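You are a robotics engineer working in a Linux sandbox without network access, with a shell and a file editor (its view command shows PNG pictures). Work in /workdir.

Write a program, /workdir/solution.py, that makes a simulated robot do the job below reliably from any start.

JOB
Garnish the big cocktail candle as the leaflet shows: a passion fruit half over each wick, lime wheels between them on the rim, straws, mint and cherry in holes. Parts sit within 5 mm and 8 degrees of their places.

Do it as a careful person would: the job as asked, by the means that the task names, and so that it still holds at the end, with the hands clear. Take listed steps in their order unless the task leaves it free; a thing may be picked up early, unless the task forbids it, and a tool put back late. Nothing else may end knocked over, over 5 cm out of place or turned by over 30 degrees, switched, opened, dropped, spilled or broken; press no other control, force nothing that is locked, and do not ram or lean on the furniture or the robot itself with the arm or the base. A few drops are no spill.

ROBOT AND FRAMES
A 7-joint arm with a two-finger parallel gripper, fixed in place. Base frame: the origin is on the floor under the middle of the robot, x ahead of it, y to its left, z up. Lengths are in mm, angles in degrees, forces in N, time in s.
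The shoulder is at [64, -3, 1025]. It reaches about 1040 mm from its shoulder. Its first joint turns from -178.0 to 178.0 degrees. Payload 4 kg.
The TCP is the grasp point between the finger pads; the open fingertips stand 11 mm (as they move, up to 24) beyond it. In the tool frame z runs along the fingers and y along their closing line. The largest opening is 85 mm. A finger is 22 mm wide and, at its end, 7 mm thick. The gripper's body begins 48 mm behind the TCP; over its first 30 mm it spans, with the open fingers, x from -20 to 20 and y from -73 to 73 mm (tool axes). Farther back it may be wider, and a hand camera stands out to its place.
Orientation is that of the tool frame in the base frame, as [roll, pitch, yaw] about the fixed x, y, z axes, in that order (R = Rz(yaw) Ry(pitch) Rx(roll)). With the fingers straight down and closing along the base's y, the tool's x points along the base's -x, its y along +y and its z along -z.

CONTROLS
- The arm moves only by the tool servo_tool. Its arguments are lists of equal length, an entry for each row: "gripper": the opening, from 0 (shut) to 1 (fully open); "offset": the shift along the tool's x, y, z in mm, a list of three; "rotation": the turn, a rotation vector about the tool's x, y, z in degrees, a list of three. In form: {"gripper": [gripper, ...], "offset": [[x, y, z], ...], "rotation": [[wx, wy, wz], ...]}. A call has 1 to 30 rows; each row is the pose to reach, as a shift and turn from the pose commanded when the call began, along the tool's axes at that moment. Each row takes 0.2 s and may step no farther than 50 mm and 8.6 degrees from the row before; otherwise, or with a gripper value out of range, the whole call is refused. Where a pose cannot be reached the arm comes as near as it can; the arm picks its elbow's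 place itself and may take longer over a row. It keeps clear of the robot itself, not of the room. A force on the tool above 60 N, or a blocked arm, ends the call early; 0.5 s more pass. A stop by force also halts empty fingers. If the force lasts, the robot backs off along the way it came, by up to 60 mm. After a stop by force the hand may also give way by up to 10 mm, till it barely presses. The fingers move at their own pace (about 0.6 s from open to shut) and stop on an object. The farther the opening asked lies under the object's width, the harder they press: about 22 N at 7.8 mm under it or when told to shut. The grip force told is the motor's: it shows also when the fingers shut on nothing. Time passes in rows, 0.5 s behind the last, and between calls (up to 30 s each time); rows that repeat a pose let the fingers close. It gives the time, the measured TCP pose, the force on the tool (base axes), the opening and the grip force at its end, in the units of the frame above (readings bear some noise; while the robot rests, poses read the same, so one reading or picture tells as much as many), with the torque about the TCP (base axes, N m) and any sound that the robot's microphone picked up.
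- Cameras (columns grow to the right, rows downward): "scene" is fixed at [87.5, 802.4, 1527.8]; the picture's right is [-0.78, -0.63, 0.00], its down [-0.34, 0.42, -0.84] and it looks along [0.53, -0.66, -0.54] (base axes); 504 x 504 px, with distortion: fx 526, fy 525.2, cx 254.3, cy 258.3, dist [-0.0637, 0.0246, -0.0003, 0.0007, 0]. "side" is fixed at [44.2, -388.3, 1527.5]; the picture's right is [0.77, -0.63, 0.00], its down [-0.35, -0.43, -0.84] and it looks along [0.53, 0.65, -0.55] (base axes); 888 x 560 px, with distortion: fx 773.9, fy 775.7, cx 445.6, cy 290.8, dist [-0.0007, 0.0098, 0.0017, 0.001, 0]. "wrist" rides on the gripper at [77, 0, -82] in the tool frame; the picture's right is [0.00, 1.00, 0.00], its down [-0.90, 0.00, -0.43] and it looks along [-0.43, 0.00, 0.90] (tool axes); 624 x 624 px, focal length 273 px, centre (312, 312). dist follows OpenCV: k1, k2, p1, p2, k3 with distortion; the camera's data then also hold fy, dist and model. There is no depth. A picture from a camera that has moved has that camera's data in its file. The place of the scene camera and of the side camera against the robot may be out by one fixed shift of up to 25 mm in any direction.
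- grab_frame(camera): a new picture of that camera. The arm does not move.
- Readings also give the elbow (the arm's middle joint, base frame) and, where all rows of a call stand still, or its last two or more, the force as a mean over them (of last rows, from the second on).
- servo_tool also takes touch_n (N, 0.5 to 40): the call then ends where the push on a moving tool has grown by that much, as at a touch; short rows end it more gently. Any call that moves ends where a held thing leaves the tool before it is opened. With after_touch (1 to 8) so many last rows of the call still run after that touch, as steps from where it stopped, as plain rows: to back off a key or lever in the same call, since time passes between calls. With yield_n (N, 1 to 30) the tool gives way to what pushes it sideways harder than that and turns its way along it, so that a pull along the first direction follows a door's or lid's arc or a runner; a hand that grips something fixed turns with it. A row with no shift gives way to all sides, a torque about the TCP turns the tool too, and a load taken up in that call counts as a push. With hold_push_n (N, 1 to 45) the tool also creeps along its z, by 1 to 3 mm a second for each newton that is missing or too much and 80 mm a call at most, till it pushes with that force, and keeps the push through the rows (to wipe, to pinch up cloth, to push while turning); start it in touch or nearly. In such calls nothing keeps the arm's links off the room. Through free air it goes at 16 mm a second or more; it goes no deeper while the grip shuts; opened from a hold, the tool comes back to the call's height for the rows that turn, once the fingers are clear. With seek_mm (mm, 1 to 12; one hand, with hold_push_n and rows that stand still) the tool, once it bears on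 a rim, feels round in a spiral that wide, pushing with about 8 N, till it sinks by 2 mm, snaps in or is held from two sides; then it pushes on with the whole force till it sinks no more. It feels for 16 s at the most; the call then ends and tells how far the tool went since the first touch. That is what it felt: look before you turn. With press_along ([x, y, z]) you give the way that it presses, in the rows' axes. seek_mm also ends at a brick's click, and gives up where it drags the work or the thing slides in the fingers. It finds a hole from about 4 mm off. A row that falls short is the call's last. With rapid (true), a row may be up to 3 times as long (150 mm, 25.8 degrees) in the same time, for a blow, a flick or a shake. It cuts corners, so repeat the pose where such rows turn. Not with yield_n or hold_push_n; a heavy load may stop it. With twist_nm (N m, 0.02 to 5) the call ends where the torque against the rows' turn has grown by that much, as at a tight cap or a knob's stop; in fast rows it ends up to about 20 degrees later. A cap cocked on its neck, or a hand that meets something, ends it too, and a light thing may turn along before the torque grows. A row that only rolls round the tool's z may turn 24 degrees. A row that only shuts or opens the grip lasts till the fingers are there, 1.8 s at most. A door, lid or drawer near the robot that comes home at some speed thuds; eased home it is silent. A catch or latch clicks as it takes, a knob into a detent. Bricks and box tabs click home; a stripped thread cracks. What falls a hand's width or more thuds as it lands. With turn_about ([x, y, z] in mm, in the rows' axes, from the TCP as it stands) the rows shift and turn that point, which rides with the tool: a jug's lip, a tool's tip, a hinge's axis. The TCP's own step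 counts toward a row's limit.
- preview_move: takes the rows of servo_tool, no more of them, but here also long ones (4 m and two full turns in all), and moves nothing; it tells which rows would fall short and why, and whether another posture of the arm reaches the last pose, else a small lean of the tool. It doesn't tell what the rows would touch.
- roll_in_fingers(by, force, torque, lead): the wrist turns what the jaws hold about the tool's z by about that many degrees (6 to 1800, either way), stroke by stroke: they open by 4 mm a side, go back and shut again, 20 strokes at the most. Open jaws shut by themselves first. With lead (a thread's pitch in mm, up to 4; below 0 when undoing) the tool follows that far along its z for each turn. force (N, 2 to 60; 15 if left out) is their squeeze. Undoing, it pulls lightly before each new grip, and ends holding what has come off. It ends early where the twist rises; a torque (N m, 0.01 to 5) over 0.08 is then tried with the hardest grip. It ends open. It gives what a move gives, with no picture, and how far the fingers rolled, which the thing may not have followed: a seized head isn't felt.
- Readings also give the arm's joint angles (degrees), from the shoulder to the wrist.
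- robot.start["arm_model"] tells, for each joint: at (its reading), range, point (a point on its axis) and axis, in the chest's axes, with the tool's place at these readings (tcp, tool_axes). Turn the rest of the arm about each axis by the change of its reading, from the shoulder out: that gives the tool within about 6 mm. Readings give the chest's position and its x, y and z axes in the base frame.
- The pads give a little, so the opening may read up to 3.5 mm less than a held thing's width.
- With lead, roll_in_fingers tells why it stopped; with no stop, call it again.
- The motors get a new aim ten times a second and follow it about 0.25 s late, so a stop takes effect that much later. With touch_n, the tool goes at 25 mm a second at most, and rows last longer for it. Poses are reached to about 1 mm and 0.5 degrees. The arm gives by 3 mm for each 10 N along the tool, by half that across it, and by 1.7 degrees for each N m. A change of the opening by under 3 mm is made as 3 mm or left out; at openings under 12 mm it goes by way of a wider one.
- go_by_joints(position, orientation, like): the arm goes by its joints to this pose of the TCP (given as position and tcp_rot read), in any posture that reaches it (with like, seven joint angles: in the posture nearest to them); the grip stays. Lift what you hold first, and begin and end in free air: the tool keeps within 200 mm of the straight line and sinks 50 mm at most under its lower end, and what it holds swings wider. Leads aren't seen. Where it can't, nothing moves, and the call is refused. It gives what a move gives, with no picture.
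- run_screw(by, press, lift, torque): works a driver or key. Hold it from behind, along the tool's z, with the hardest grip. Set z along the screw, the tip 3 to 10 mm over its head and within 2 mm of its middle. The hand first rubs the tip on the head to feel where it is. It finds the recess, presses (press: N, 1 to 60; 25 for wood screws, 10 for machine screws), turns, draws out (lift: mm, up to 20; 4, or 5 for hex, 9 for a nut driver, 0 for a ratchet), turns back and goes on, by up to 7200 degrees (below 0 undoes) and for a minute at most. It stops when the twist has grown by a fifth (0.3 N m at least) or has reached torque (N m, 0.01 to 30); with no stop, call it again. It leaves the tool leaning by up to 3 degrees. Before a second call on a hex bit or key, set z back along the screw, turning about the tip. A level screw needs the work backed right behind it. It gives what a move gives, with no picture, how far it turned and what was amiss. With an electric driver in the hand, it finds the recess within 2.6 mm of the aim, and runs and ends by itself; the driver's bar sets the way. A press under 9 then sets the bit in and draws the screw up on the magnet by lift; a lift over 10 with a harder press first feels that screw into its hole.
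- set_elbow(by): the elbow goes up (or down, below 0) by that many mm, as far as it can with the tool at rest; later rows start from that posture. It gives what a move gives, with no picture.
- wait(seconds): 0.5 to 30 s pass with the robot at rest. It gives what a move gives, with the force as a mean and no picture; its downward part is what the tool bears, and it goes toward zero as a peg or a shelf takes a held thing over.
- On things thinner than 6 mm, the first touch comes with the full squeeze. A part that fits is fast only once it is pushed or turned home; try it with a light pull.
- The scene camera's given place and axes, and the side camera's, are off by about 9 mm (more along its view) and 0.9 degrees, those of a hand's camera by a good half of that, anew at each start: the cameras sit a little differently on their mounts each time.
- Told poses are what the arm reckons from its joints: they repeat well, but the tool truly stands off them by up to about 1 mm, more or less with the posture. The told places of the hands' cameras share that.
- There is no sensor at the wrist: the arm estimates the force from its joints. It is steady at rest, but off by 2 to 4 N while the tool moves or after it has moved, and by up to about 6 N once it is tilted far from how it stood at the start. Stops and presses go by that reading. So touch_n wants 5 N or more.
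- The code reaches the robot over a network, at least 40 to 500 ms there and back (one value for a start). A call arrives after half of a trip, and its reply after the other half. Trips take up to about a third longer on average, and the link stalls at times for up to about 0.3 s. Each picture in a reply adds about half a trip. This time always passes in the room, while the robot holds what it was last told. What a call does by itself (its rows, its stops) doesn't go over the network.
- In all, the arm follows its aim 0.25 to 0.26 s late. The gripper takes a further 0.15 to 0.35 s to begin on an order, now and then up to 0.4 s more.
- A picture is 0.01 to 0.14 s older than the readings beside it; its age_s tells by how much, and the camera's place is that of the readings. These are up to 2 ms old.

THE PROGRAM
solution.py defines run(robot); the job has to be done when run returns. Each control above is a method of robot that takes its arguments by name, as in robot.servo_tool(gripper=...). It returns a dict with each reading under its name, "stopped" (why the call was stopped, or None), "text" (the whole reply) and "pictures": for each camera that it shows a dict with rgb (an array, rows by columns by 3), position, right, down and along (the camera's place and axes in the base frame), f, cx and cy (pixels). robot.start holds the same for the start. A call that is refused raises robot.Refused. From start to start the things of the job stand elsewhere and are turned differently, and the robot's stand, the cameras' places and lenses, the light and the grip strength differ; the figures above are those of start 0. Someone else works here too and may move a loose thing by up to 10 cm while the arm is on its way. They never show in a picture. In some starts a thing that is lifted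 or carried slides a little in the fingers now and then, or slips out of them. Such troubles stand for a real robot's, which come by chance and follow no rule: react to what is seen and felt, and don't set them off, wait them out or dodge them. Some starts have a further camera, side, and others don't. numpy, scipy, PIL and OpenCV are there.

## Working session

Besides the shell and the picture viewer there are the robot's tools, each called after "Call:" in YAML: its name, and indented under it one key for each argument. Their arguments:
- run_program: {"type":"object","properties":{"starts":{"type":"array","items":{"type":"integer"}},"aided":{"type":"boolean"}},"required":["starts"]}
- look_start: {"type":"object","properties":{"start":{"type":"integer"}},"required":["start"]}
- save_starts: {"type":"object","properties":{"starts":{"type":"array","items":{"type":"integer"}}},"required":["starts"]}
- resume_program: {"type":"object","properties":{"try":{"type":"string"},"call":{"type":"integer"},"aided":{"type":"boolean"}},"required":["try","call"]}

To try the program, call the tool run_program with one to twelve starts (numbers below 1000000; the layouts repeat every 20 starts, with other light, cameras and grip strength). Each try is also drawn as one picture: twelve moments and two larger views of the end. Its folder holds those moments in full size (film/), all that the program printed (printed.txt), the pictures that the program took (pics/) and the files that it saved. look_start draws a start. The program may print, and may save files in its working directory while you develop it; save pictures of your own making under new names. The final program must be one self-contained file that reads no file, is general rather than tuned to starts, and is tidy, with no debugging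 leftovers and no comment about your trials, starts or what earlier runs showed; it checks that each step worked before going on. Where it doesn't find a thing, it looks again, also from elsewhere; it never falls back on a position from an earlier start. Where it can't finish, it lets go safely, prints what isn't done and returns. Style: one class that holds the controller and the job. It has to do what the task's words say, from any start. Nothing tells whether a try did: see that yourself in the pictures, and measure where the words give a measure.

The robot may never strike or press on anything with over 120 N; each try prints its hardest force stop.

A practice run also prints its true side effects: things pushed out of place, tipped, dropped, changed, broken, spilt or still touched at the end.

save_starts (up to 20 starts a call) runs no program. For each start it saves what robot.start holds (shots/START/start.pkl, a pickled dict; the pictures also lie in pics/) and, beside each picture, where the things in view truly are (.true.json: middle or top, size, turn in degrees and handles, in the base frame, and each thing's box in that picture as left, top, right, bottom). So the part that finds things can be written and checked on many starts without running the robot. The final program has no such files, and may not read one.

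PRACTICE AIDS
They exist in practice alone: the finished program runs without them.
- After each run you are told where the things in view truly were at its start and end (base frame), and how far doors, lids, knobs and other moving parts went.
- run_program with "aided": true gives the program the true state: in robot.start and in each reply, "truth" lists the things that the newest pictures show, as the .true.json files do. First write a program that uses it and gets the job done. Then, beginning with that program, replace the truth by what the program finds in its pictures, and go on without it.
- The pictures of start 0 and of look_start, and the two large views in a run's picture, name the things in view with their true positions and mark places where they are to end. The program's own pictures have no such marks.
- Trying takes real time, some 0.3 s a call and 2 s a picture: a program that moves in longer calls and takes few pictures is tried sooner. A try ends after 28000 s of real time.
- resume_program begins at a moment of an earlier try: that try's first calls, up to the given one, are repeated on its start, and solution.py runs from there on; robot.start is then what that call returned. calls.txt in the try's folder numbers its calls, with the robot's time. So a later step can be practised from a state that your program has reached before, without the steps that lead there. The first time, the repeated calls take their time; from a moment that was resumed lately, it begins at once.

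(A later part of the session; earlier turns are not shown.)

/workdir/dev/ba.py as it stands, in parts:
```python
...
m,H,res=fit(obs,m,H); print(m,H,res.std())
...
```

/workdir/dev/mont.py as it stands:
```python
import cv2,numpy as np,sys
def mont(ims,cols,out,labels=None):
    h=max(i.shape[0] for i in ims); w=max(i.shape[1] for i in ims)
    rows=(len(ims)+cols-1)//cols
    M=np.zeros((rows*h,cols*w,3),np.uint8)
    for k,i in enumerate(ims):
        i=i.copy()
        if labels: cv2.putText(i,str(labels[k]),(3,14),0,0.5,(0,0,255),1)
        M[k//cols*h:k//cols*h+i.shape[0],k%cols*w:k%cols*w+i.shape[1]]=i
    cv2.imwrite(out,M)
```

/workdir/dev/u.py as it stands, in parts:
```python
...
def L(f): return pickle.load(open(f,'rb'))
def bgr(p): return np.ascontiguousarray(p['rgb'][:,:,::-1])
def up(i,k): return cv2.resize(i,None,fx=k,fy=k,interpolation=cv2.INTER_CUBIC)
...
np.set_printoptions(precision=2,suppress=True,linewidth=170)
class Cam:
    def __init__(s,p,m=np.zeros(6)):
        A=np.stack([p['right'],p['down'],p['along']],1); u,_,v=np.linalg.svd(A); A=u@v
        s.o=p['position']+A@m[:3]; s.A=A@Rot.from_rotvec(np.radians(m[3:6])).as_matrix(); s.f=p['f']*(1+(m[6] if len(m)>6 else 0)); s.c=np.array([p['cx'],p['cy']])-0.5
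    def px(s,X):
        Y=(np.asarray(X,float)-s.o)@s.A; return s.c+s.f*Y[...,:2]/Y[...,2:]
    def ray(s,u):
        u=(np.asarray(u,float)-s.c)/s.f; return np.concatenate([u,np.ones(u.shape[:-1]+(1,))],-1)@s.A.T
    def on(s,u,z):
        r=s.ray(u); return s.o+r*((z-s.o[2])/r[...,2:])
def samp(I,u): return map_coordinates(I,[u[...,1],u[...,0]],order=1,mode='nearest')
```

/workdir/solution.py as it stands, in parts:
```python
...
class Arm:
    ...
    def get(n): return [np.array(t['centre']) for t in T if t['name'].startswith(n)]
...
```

View /workdir/dev/a.png

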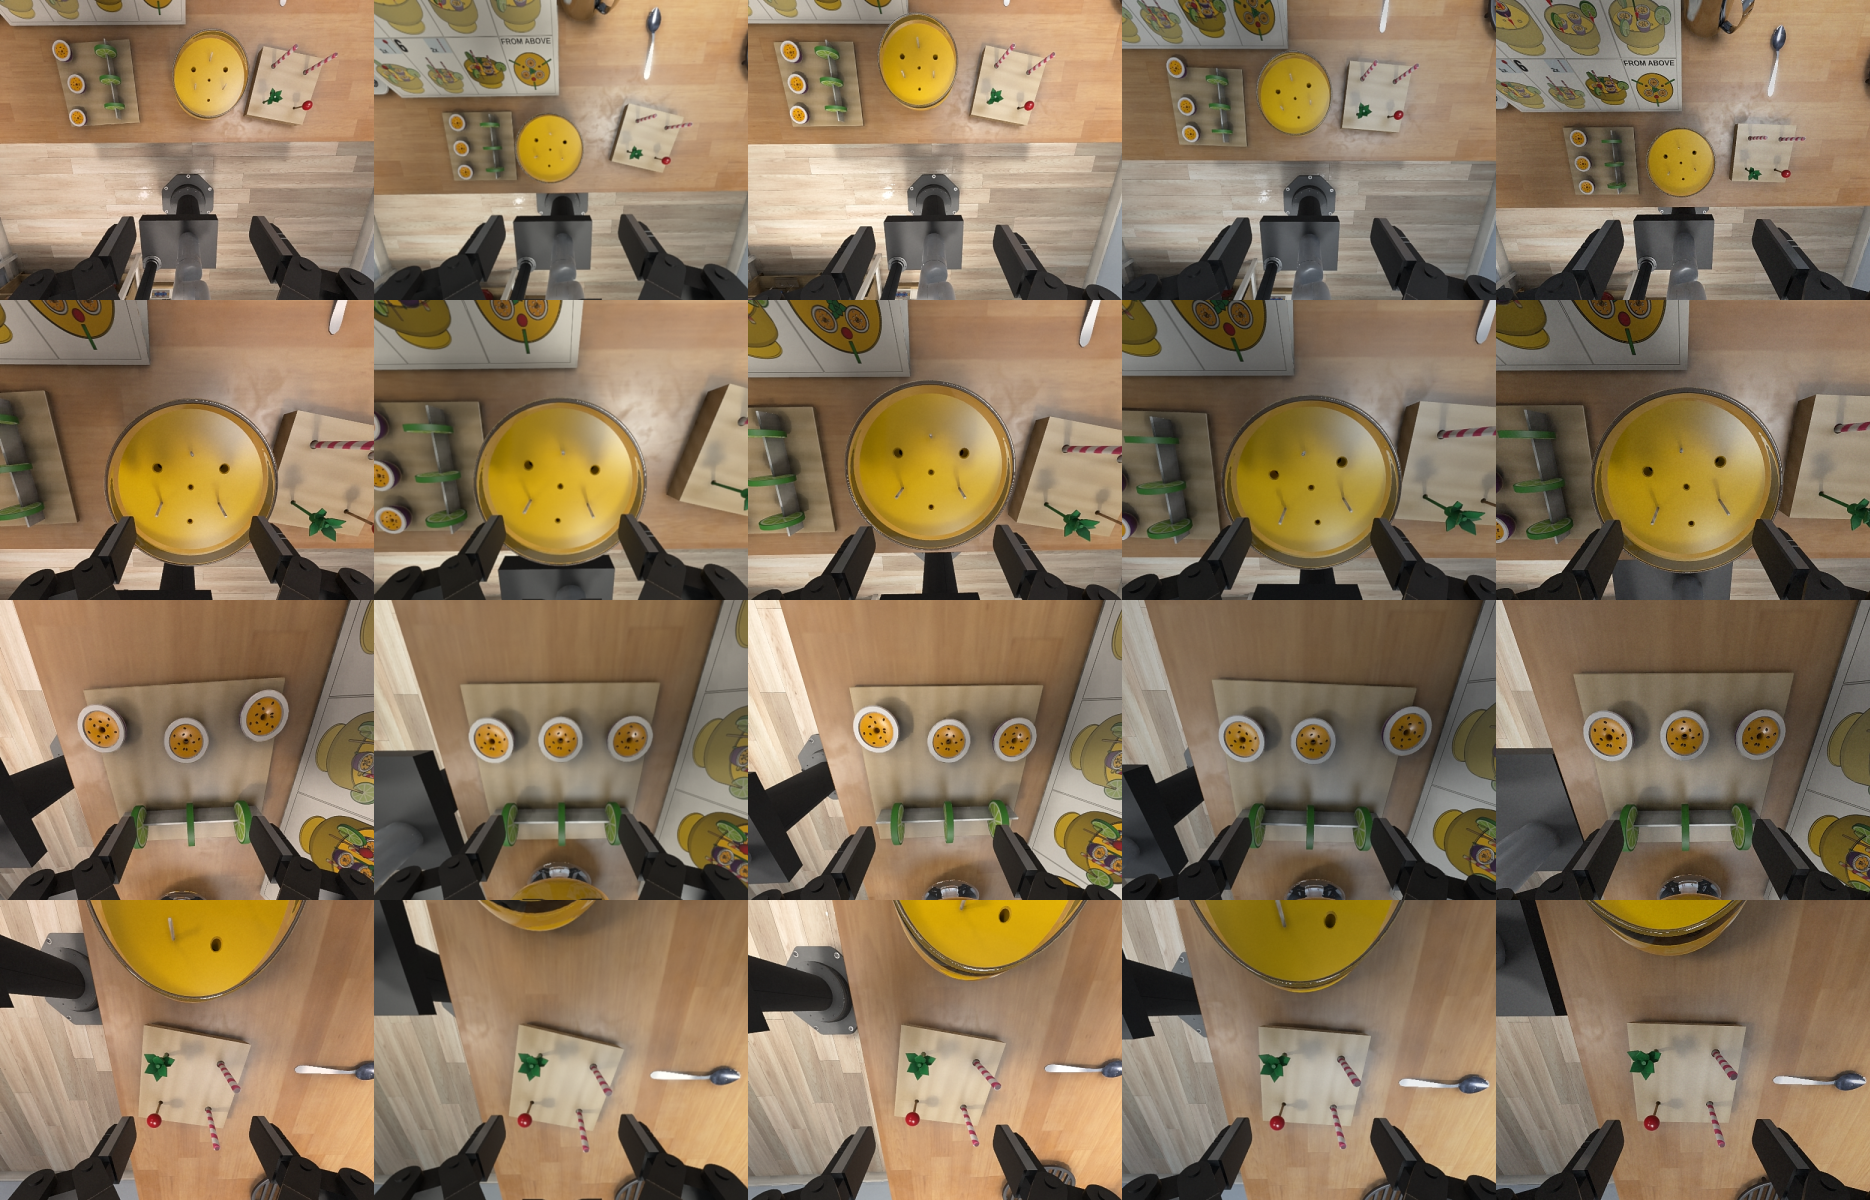

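```bash
cd /workdir/dev; python3 -c "
from u import *
for d in sorted(glob.glob('../runs/*')):
    X=[]
    for f in sorted(glob.glob(d+'/*.pkl')):
        p=L(f); R=Rot.from_euler('xyz',p['rot'],degrees=True).as_matrix(); C=Cam(p)
        X.append(np.r_[R.T@(C.o-p['tcp']),Rot.from_matrix(R.T@C.A).as_euler('xyz',degrees=True)])
    X=np.array(X); print(d[8:],X.mean(0),X.std(0))
"; for d in ../runs/006*; do python3 ba.py $d | sed -n '5,6p;9p;$p' | tr '\n' ' '; echo; done
```

```text
002_start0 [ 77.47   0.4  -81.56 -25.48   0.05  89.93] [0.18 0.32 0.32 0.06 0.06 0.03]
003_start2 [ 76.64   0.05 -81.42 -25.46  -0.    89.97] [0.69 0.71 0.23 0.08 0.09 0.04]
004_start2 [ 76.26  -0.48 -81.33 -25.43   0.07  89.98] [0.21 0.53 0.18 0.03 0.07 0.03]
005_start2 [ 76.92  -0.08 -81.55 -25.48   0.    89.98] [0.74 0.66 0.3  0.1  0.07 0.04]
006_start1 [ 77.47  -0.27 -81.18 -25.49   0.01  89.96] [0.64 0.81 0.32 0.04 0.03 0.04]
006_start11 [ 76.51  -0.1  -81.41 -25.51  -0.04  90.06] [0.33 0.61 0.08 0.06 0.06 0.04]
006_start25 [ 77.46  -0.2  -81.23 -25.53  -0.03  89.92] [0.62 0.57 0.27 0.04 0.05 0.03]
006_start47 [ 76.42   0.05 -81.45 -25.46   0.03  89.98] [0.44 0.59 0.17 0.07 0.04 0.03]
006_start6 [ 76.46   0.42 -81.29 -25.46  -0.01  89.98] [0.83 0.59 0.18 0.04 0.03 0.03]
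[-4.45  1.23 -2.68  0.14  0.08  2.61]   [[622.59 -44.62 977.64]  [644.17 -11.46 977.2 ]] 0.19536728143377396 [3.29 3.29 5.27 5.02] [39.61 39.69 39.57] [267.85  28.04 147.95] [622. -46. 956.] 
[-0.6   4.27 -4.49  0.92  0.01  1.04]   [[474.36  27.68 977.91]  [497.32  60.04 977.69]] 0.19429956607789672 [3.27 3.2  5.2  5.09] [39.9  39.86 39.68] [269.7   29.67 149.64] [475.  28. 956.] 
[ 0.22 -4.19  3.28  0.03  0.38 -0.2 ]   [[645.62  29.28 977.6 ]  [665.55  63.28 977.58]] 0.2645826052023779 [3.29 3.23 5.24 5.07] [39.35 39.45 39.41] [-88.89  31.02 150.63] [646.  28. 956.] 
[-1.36  2.07 -1.56  0.48 -0.17  1.81]   [[585.31  32.6  977.99]  [599.93  70.46 977.77]] 0.2199234627126232 [3.33 3.45 5.42 5.17] [40.35 40.58 40.58] [-91.51  28.69 148.89] [586.  34. 956.] 
[-3.21  1.68 11.11 -0.05  0.04  1.82]   [[436.78   6.81 977.94]  [452.96  42.95 978.19]] 0.21051990088658162 [3.39 3.34 5.36 5.24] [39.89 39.95 39.6 ] [-91.14  28.81 148.88] [437.   8. 956.] 
```

```bash
cd /workdir/dev; python3 -c "
from u import *
for d in ['../runs/003_start2','../runs/006_start1','../runs/006_start6']:
    for f in sorted(glob.glob(d+'/*.pkl'))[::2]:
        p=L(f); R=Rot.from_euler('xyz',p['rot'],degrees=True).as_matrix(); C=Cam(p)
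        M=Rot.from_euler('xyz',[-25.47,0,90],degrees=True).as_matrix()
        print(f[-7:-4],p['tcp'],C.o-p['tcp']-R@[77,0,-81.6],Rot.from_matrix(C.A@(R@M).T).as_rotvec(degrees=True))
"
```

```text
b00 [479.1, 364.6, 1082.0] [-0.76 -0.64  0.03] [ 0.06 -0.11  0.02]
b02 [478.7, 364.3, 1011.6] [-0.47 -0.95  0.03] [ 0.07 -0.14  0.03]
b04 [449.4, 359.0, 1008.8] [-0.64 -0.7  -0.15] [ 0.04 -0.09  0.02]
c01 [480.6, 102.5, 1061.0] [-0.64 -0.86 -0.03] [ 0.04 -0.1   0.01]
c03 [480.6, 134.4, 1074.9] [-0.6  -0.89 -0.26] [-0.   -0.05  0.02]
c05 [476.4, 106.4, 1061.2] [-0.66 -0.9  -0.33] [ 0.09 -0.08  0.09]
c07 [477.7, 109.2, 1061.7] [-0.74 -0.65 -0.07] [ 0.12 -0.1   0.02]
c09 [479.9, 135.1, 1050.8] [-0.36 -0.57 -0.42] [ 0.12 -0.09  0.04]
c11 [480.7, 71.9, 1143.1] [-0.65 -0.56 -0.26] [ 0.04 -0.03 -0.  ]
/g1 [480.6, 106.4, 1199.8] [-1.   -0.63 -0.1 ] [ 0.07 -0.11  0.02]
m00 [476.8, -80.3, 1120.9] [-0.87 -0.88 -0.23] [ 0.07 -0.1  -0.05]
m02 [487.0, -114.4, 1057.9] [-0.86 -0.73 -0.5 ] [ 0.04 -0.04  0.06]
m04 [486.7, -133.3, 1058.5] [-1.24 -0.64 -0.03] [ 0.1  -0.12 -0.02]
m06 [477.0, -197.1, 1054.9] [-0.72 -0.7  -0.19] [ 0.1  -0.1   0.01]
b00 [635.5, 267.4, 1082.3] [0.42 0.97 0.1 ] [-0.02 -0.05  0.05]
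c00 [657.9, -45.4, 1131.2] [ 0.39  1.19 -0.27] [-0.06 -0.04  0.04]
c02 [606.6, -45.9, 1048.1] [ 0.47  1.04 -0.45] [-0.03 -0.01  0.04]
c04 [623.3, -74.4, 1039.5] [ 0.52  0.98 -0.54] [-0.03  0.04  0.03]
m01 [642.1, -232.0, 1077.1] [ 0.39  0.93 -0.87] [-0.01  0.08  0.  ]
b00 [430.4, 264.9, 1083.2] [-0.03 -1.31 -0.47] [ 0.02 -0.    0.01]
c00 [472.6, 7.7, 1130.7] [ 0.03 -0.99 -0.4 ] [ 0.07 -0.    0.04]
c02 [421.8, 8.2, 1048.2] [ 0.17 -1.09 -0.55] [ 0.04 -0.03  0.04]
c04 [437.8, -20.8, 1038.8] [ 0.1  -1.05 -0.41] [0.   0.   0.07]
m01 [473.9, -210.5, 1075.9] [-0.16 -1.23 -0.53] [ 0.01 -0.    0.  ]
```

```bash
cd /workdir/dev; python3 - <<'E'
import re
s=open('u.py').read()
s=s.replace("        s.o=p['position']+A@m[:3]","        o=p['position']\n        if TCP:\n            R=Rot.from_euler('xyz',p['rot'],degrees=True).as_matrix(); o=p['tcp']+R@[77,0,-81.6]; A=R@Rot.from_euler('xyz',[-25.47,0,90],degrees=True).as_matrix()\n        s.o=o+A@m[:3]").replace("class Cam:","import os; TCP=int(os.environ.get('TCP',0))\nclass Cam:")
open('u.py','w').write(s)
E
for d in ../runs/003* ../runs/006*; do TCP=1 python3 ba.py $d | sed -n '5,6p;9p;$p' | tr '\n' ' '; echo; done; python3 ba.py ../runs/003* >/dev/null
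```

```text
[-5.65 -1.87  4.71 -0.24 -0.22  0.09]   [[480.7  106.95 978.36]  [476.38 146.32 978.07]] 0.2684057600696243 [3.32 3.32 5.23 5.2 ] [39.84 39.66 39.6 ] [-89.72  30.09 150.25] [481. 107. 956.] 
[-4.67  1.53 -1.36  0.27  0.14  2.38]   [[622.04 -45.53 977.39]  [643.44 -12.42 977.03]] 0.24262514895304346 [3.28 3.28 5.26 5.01] [39.43 39.57 39.42] [268.07  28.2  148.13] [622. -46. 956.] 
[-0.37  3.8  -4.3   0.72 -0.08  1.68]   [[475.37  28.04 978.29]  [498.62  60.11 977.97]] 0.22291740007481764 [3.26 3.2  5.19 5.08] [39.84 39.83 39.62] [269.1   29.07 149.05] [475.  28. 956.] 
[-0.5  -4.55  3.69 -0.09  0.64 -0.69]   [[645.55  28.4  977.98]  [665.18  62.5  977.93]] 0.26719017271434325 [3.28 3.22 5.23 5.06] [39.27 39.37 39.34] [-88.47  31.48 151.08] [646.  28. 956.] 
[-1.19  2.75 -0.3   0.77 -0.27  2.03]   [[585.54  33.61 977.3 ]  [600.29  71.26 977.21]] 0.2006000886737409 [3.32 3.43 5.4  5.15] [40.24 40.47 40.44] [-91.73  28.43 148.61] [586.  34. 956.] 
[-3.03  1.51 11.76 -0.07 -0.08  1.92]   [[436.55   7.91 977.69]  [452.85  43.99 977.94]] 0.25321065472703835 [3.39 3.35 5.37 5.25] [39.83 39.92 39.59] [-91.27  28.65 148.68] [437.   8. 956.] 
```

```bash
cd /workdir/dev; export TCP=1; for d in ../runs/003* ../runs/006*; do python3 ba.py $d >/dev/null; done; python3 -c "
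from u import *
t=np.linspace(0,6.28,40); D=np.stack([np.cos(t),np.sin(t),0*t],1)
def col(p,C,X): 
    u=C.px(X); return np.stack([samp(p['rgb'][...,k].astype(float),u) for k in range(3)],-1)
def s(c): return str(np.median(c,0).round().astype(int).tolist())
for d in sorted(glob.glob('../runs/006*'))+['../runs/003_start2']:
    m,H=L(d+'/cal.pk'); p=L(d+'/b01.pkl'); C=Cam(p,m)
    g=lambda n:[np.array(t['centre']) for t in p['truth'] if t['name'].startswith(n)]
    f=g('pass')[1]; l=g('lime')[1]
    o=['ring',s(col(p,C,f+[0,0,10]+18*D)),'pulp',s(col(p,C,f+[0,0,10]+12*D)),'board',s(col(p,C,f+[0,0,-11]+36*D)),'rind',s(col(p,C,l+24*D[2:18][:,[2,0,1]])),'fing',s(p['rgb'][590:620,280:340].reshape(-1,3))]
    p=L(d+'/m00.pkl'); C=Cam(p,m); st=col(p,C,g('stri')[0]+np.arange(-20,50)[:,None]*np.array([0,0,1])); k=st[:,1].argsort()
    o+=['ch',s(col(p,C,g('cher')[0]+[0,0,29]+5*D)),'mi',s(col(p,C,g('mint')[0]+[0,0,35]+5*D)),'pink',s(st[k[:20]]),'wh',s(st[k[-20:]])]
    print(' '.join(o).replace(', ',','))
import pickle
for k in range(20):
    p=L(f'../shots/{k}/start.pkl')['pictures']['wrist']['rgb'].astype(float); print(s(p[590:620,280:340].reshape(-1,3)),s(p[60:250,400:600].reshape(-1,3)),'%.1f'%np.diff(p[590:620,280:340,1],axis=1).std(),end=' | ')
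"
```

```text
ring [167,156,149] pulp [154,102,26] board [136,116,93] rind [109,132,94] fing [36,31,27] ch [144,29,31] mi [33,88,46] pink [132,50,62] wh [158,137,127]
ring [182,179,170] pulp [171,118,27] board [141,125,100] rind [75,98,52] fing [33,30,26] ch [129,28,31] mi [31,87,45] pink [130,55,68] wh [156,143,131]
ring [170,164,155] pulp [162,110,32] board [154,139,113] rind [93,123,79] fing [40,37,34] ch [154,28,35] mi [34,95,51] pink [145,56,75] wh [174,160,151]
ring [140,143,145] pulp [127,90,26] board [106,99,87] rind [63,75,54] fing [26,25,24] ch [115,25,31] mi [27,83,47] pink [108,46,61] wh [134,128,126]
ring [149,148,147] pulp [137,96,21] board [118,108,90] rind [74,95,59] fing [31,29,28] ch [110,24,28] mi [26,76,42] pink [107,41,56] wh [131,123,118]
ring [193,196,199] pulp [176,126,33] board [155,143,122] rind [89,127,73] fing [39,37,36] ch [136,25,32] mi [31,91,52] pink [133,65,81] wh [159,149,148]
[25, 27, 29] [199, 190, 179] 1.7 | [33, 31, 29] [113, 105, 100] 1.6 | [34, 36, 38] [190, 184, 170] 2.5 | [34, 34, 34] [218, 201, 180] 0.9 | [40, 42, 41] [149, 126, 105] 0.9 | [30, 29, 28] [163, 147, 129] 2.1 | [30, 30, 30] [150, 136, 120] 2.5 | [30, 31, 33] [221, 209, 192] 1.8 | [36, 38, 37] [174, 165, 149] 2.3 | [31, 32, 32] [187, 179, 163] 1.7 | [40, 45, 47] [204, 206, 193] 0.9 | [26, 26, 24] [194, 178, 154] 0.8 | [35, 35, 35] [157, 147, 133] 2.4 | [42, 42, 41] [159, 148, 129] 2.5 | [32, 31, 30] [175, 163, 144] 1.0 | [29, 28, 28] [189, 173, 152] 1.5 | [38, 36, 35] [142, 122, 104] 1.1 | [34, 35, 38] [212, 198, 183] 1.7 | [22, 23, 24] [162, 154, 139] 2.7 | [32, 35, 37] [188, 183, 171] 2.2 | 
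```

```bash
cd /workdir/dev; python3 -c "
from u import *
d='../runs/004_start2/'
ims=[up(bgr(L(d+n+'.pkl'))[275:425,270:350],4) for n in 'mi_3 ch_3 ch_2 s0_3 s1_3 s0_2'.split()]
cv2.imwrite('a.png',np.hstack(ims))
p=L(d+'ch_3.pkl')['rgb']; print(p[322,305:322].tolist())
"
```

```text
[[214, 183, 92], [218, 186, 96], [218, 189, 95], [217, 189, 93], [215, 185, 90], [214, 180, 87], [213, 181, 86], [217, 185, 88], [217, 184, 85], [214, 180, 80], [217, 184, 83], [215, 181, 81], [201, 169, 75], [184, 156, 71], [159, 134, 58], [149, 126, 60], [147, 123, 60]]
```

View /workdir/dev/a.png

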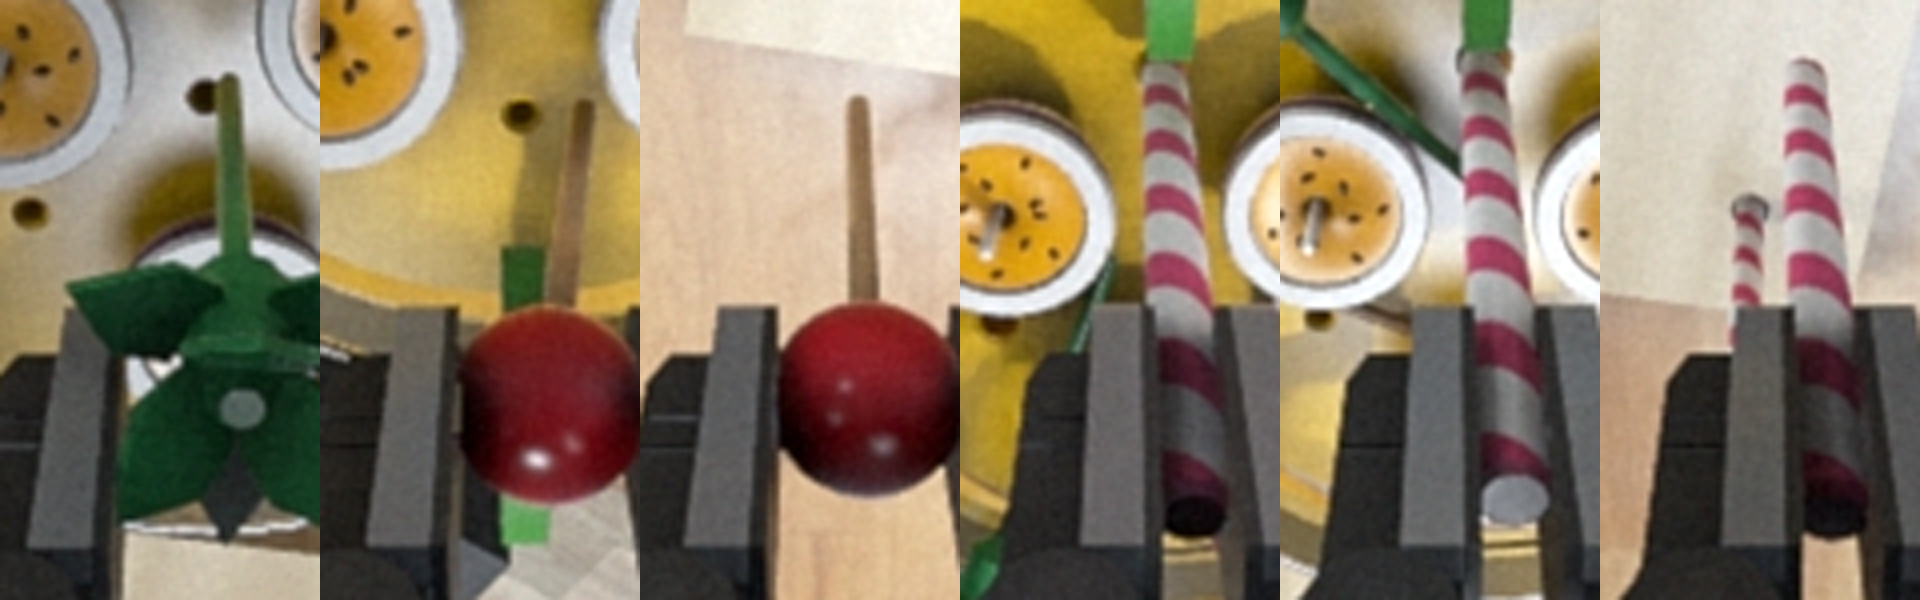

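```bash
cd /workdir/dev; export TCP=1; cat > ov.py <<'E'
from u import *
m,H=L('../runs/003_start2/cal.pk')
def rect(p,X):
    u=Cam(p,m).px(X).astype(np.float32); return cv2.remap(bgr(p),u[...,0],u[...,1],cv2.INTER_CUBIC)
ims=[]
for f,c in (('003_start2/m06',[524.2,-93]),('003_start2/m07',[513,-172.6]),('004_start2/s0_1',[523,-91])):
    p=L('../runs/'+f+'.pkl'); o=Cam(p,m).o; a0=np.arctan2(o[1]-c[1],o[0]-c[0])
    z=np.arange(1020,925,-0.2)[:,None]; a=a0+np.radians(np.arange(-80,80,2))[None]
    im=rect(p,np.stack([c[0]+4*np.cos(a)+0*z,c[1]+4*np.sin(a)+0*z,z+0*a],-1)); ims.append(im)
    for col in (20,40,60):
        g=im[:,col].astype(float); g=(g[:,2]-g[:,1])/(g[:,2]+g[:,1]); k=np.where(np.diff((g>0.2)*1))[0]; print(col*2-80,z[k,0])
# lime face
p=L('../runs/004_start2/s0_3.pkl'); t=[t for t in p['truth'] if t['name'].startswith('lime')]; print(t)
p=L('../runs/004_start2/l1_2.pkl')
for f in ('s0_3','s0_5'):
  p=L('../runs/004_start2/'+f+'.pkl'); c=np.array([471,184,1005.]); e=np.array([np.cos(np.radians(96)),np.sin(np.radians(96)),0]); n=np.cross(e,[0,0,1]); n*=np.sign(n@(Cam(p,m).o-c))
  s=np.arange(-28,28,0.125); im=rect(p,c+3.5*n+s[None,:,None]*e-s[:,None,None]*np.array([0,0,1])); im[::40,::4]=255; im[::4,::40]=255; ims.append(im)
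p=L('../runs/003_start2/b04.pkl'); c=np.array([546,375,908.]); e=np.cross(Cam(p,m).o-c,[0,0,1]); e/=np.linalg.norm(e); n=np.cross(e,Cam(p,m).o-c); n/=np.linalg.norm(n)
im=rect(p,c+[0,0,12]+s[None,:,None]*e-s[:,None,None]*n); ims.append(im)
H_=max(i.shape[0] for i in ims); cv2.imwrite('a.png',np.hstack([np.pad(i,((0,H_-i.shape[0]),(0,4),(0,0))) for i in ims]))
E
python3 ov.py
```

```text
-40 [1012.4 1005.   994.   986.6  975.6  968.   957.   949.6  938.2  931.2]
0 [1011.  1003.2  992.6  984.8  974.   965.6  938.   929.2]
40 [1008.8 1001.8  990.4  983.4  972.2  971.2  965.2  953.   935.2]
-40 [1016.  1008.2  997.8  990.   979.2  971.8  961.   953.6  942.4  935.2]
0 [1014.4 1006.4  996.   988.2  977.8  970.   959.2  951.8  941.2  933.6]
40 [1012.4 1004.8  994.2  986.4  975.8  968.6  957.2  950.6  939.   931.8]
-40 [1018.6 1014.2 1003.6  995.4  985.   977.2  966.   958.6  947.4  940.4  928.6  927.6]
0 [1017.6 1011.8 1001.8  993.6  983.2  975.2  964.6  956.8  946.   938.6]
40 [1014.6 1010.   997.   991.8  981.   973.4  962.6  955.4  944.   937.4]
[{'name': 'lime wheel', 'centre': [418.0, 61.0, 1005.0], 'size': [48.0, 7.0, 48.0], 'yaw': -144.0, 'tilt': 0, 'foot_top_z': [981.0, 1029.0]}, {'name': 'lime wheel', 'centre': [552.0, 76.0, 1005.0], 'size': [48.0, 7.0, 48.0], 'yaw': 156.0, 'tilt': 4, 'foot_top_z': [980.0, 1031.0]}, {'name': 'lime wheel', 'centre': [471.0, 184.0, 1005.0], 'size': [48.0, 7.0, 48.0], 'yaw': -84.0, 'tilt': 0, 'foot_top_z': [981.0, 1029.0]}]
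```

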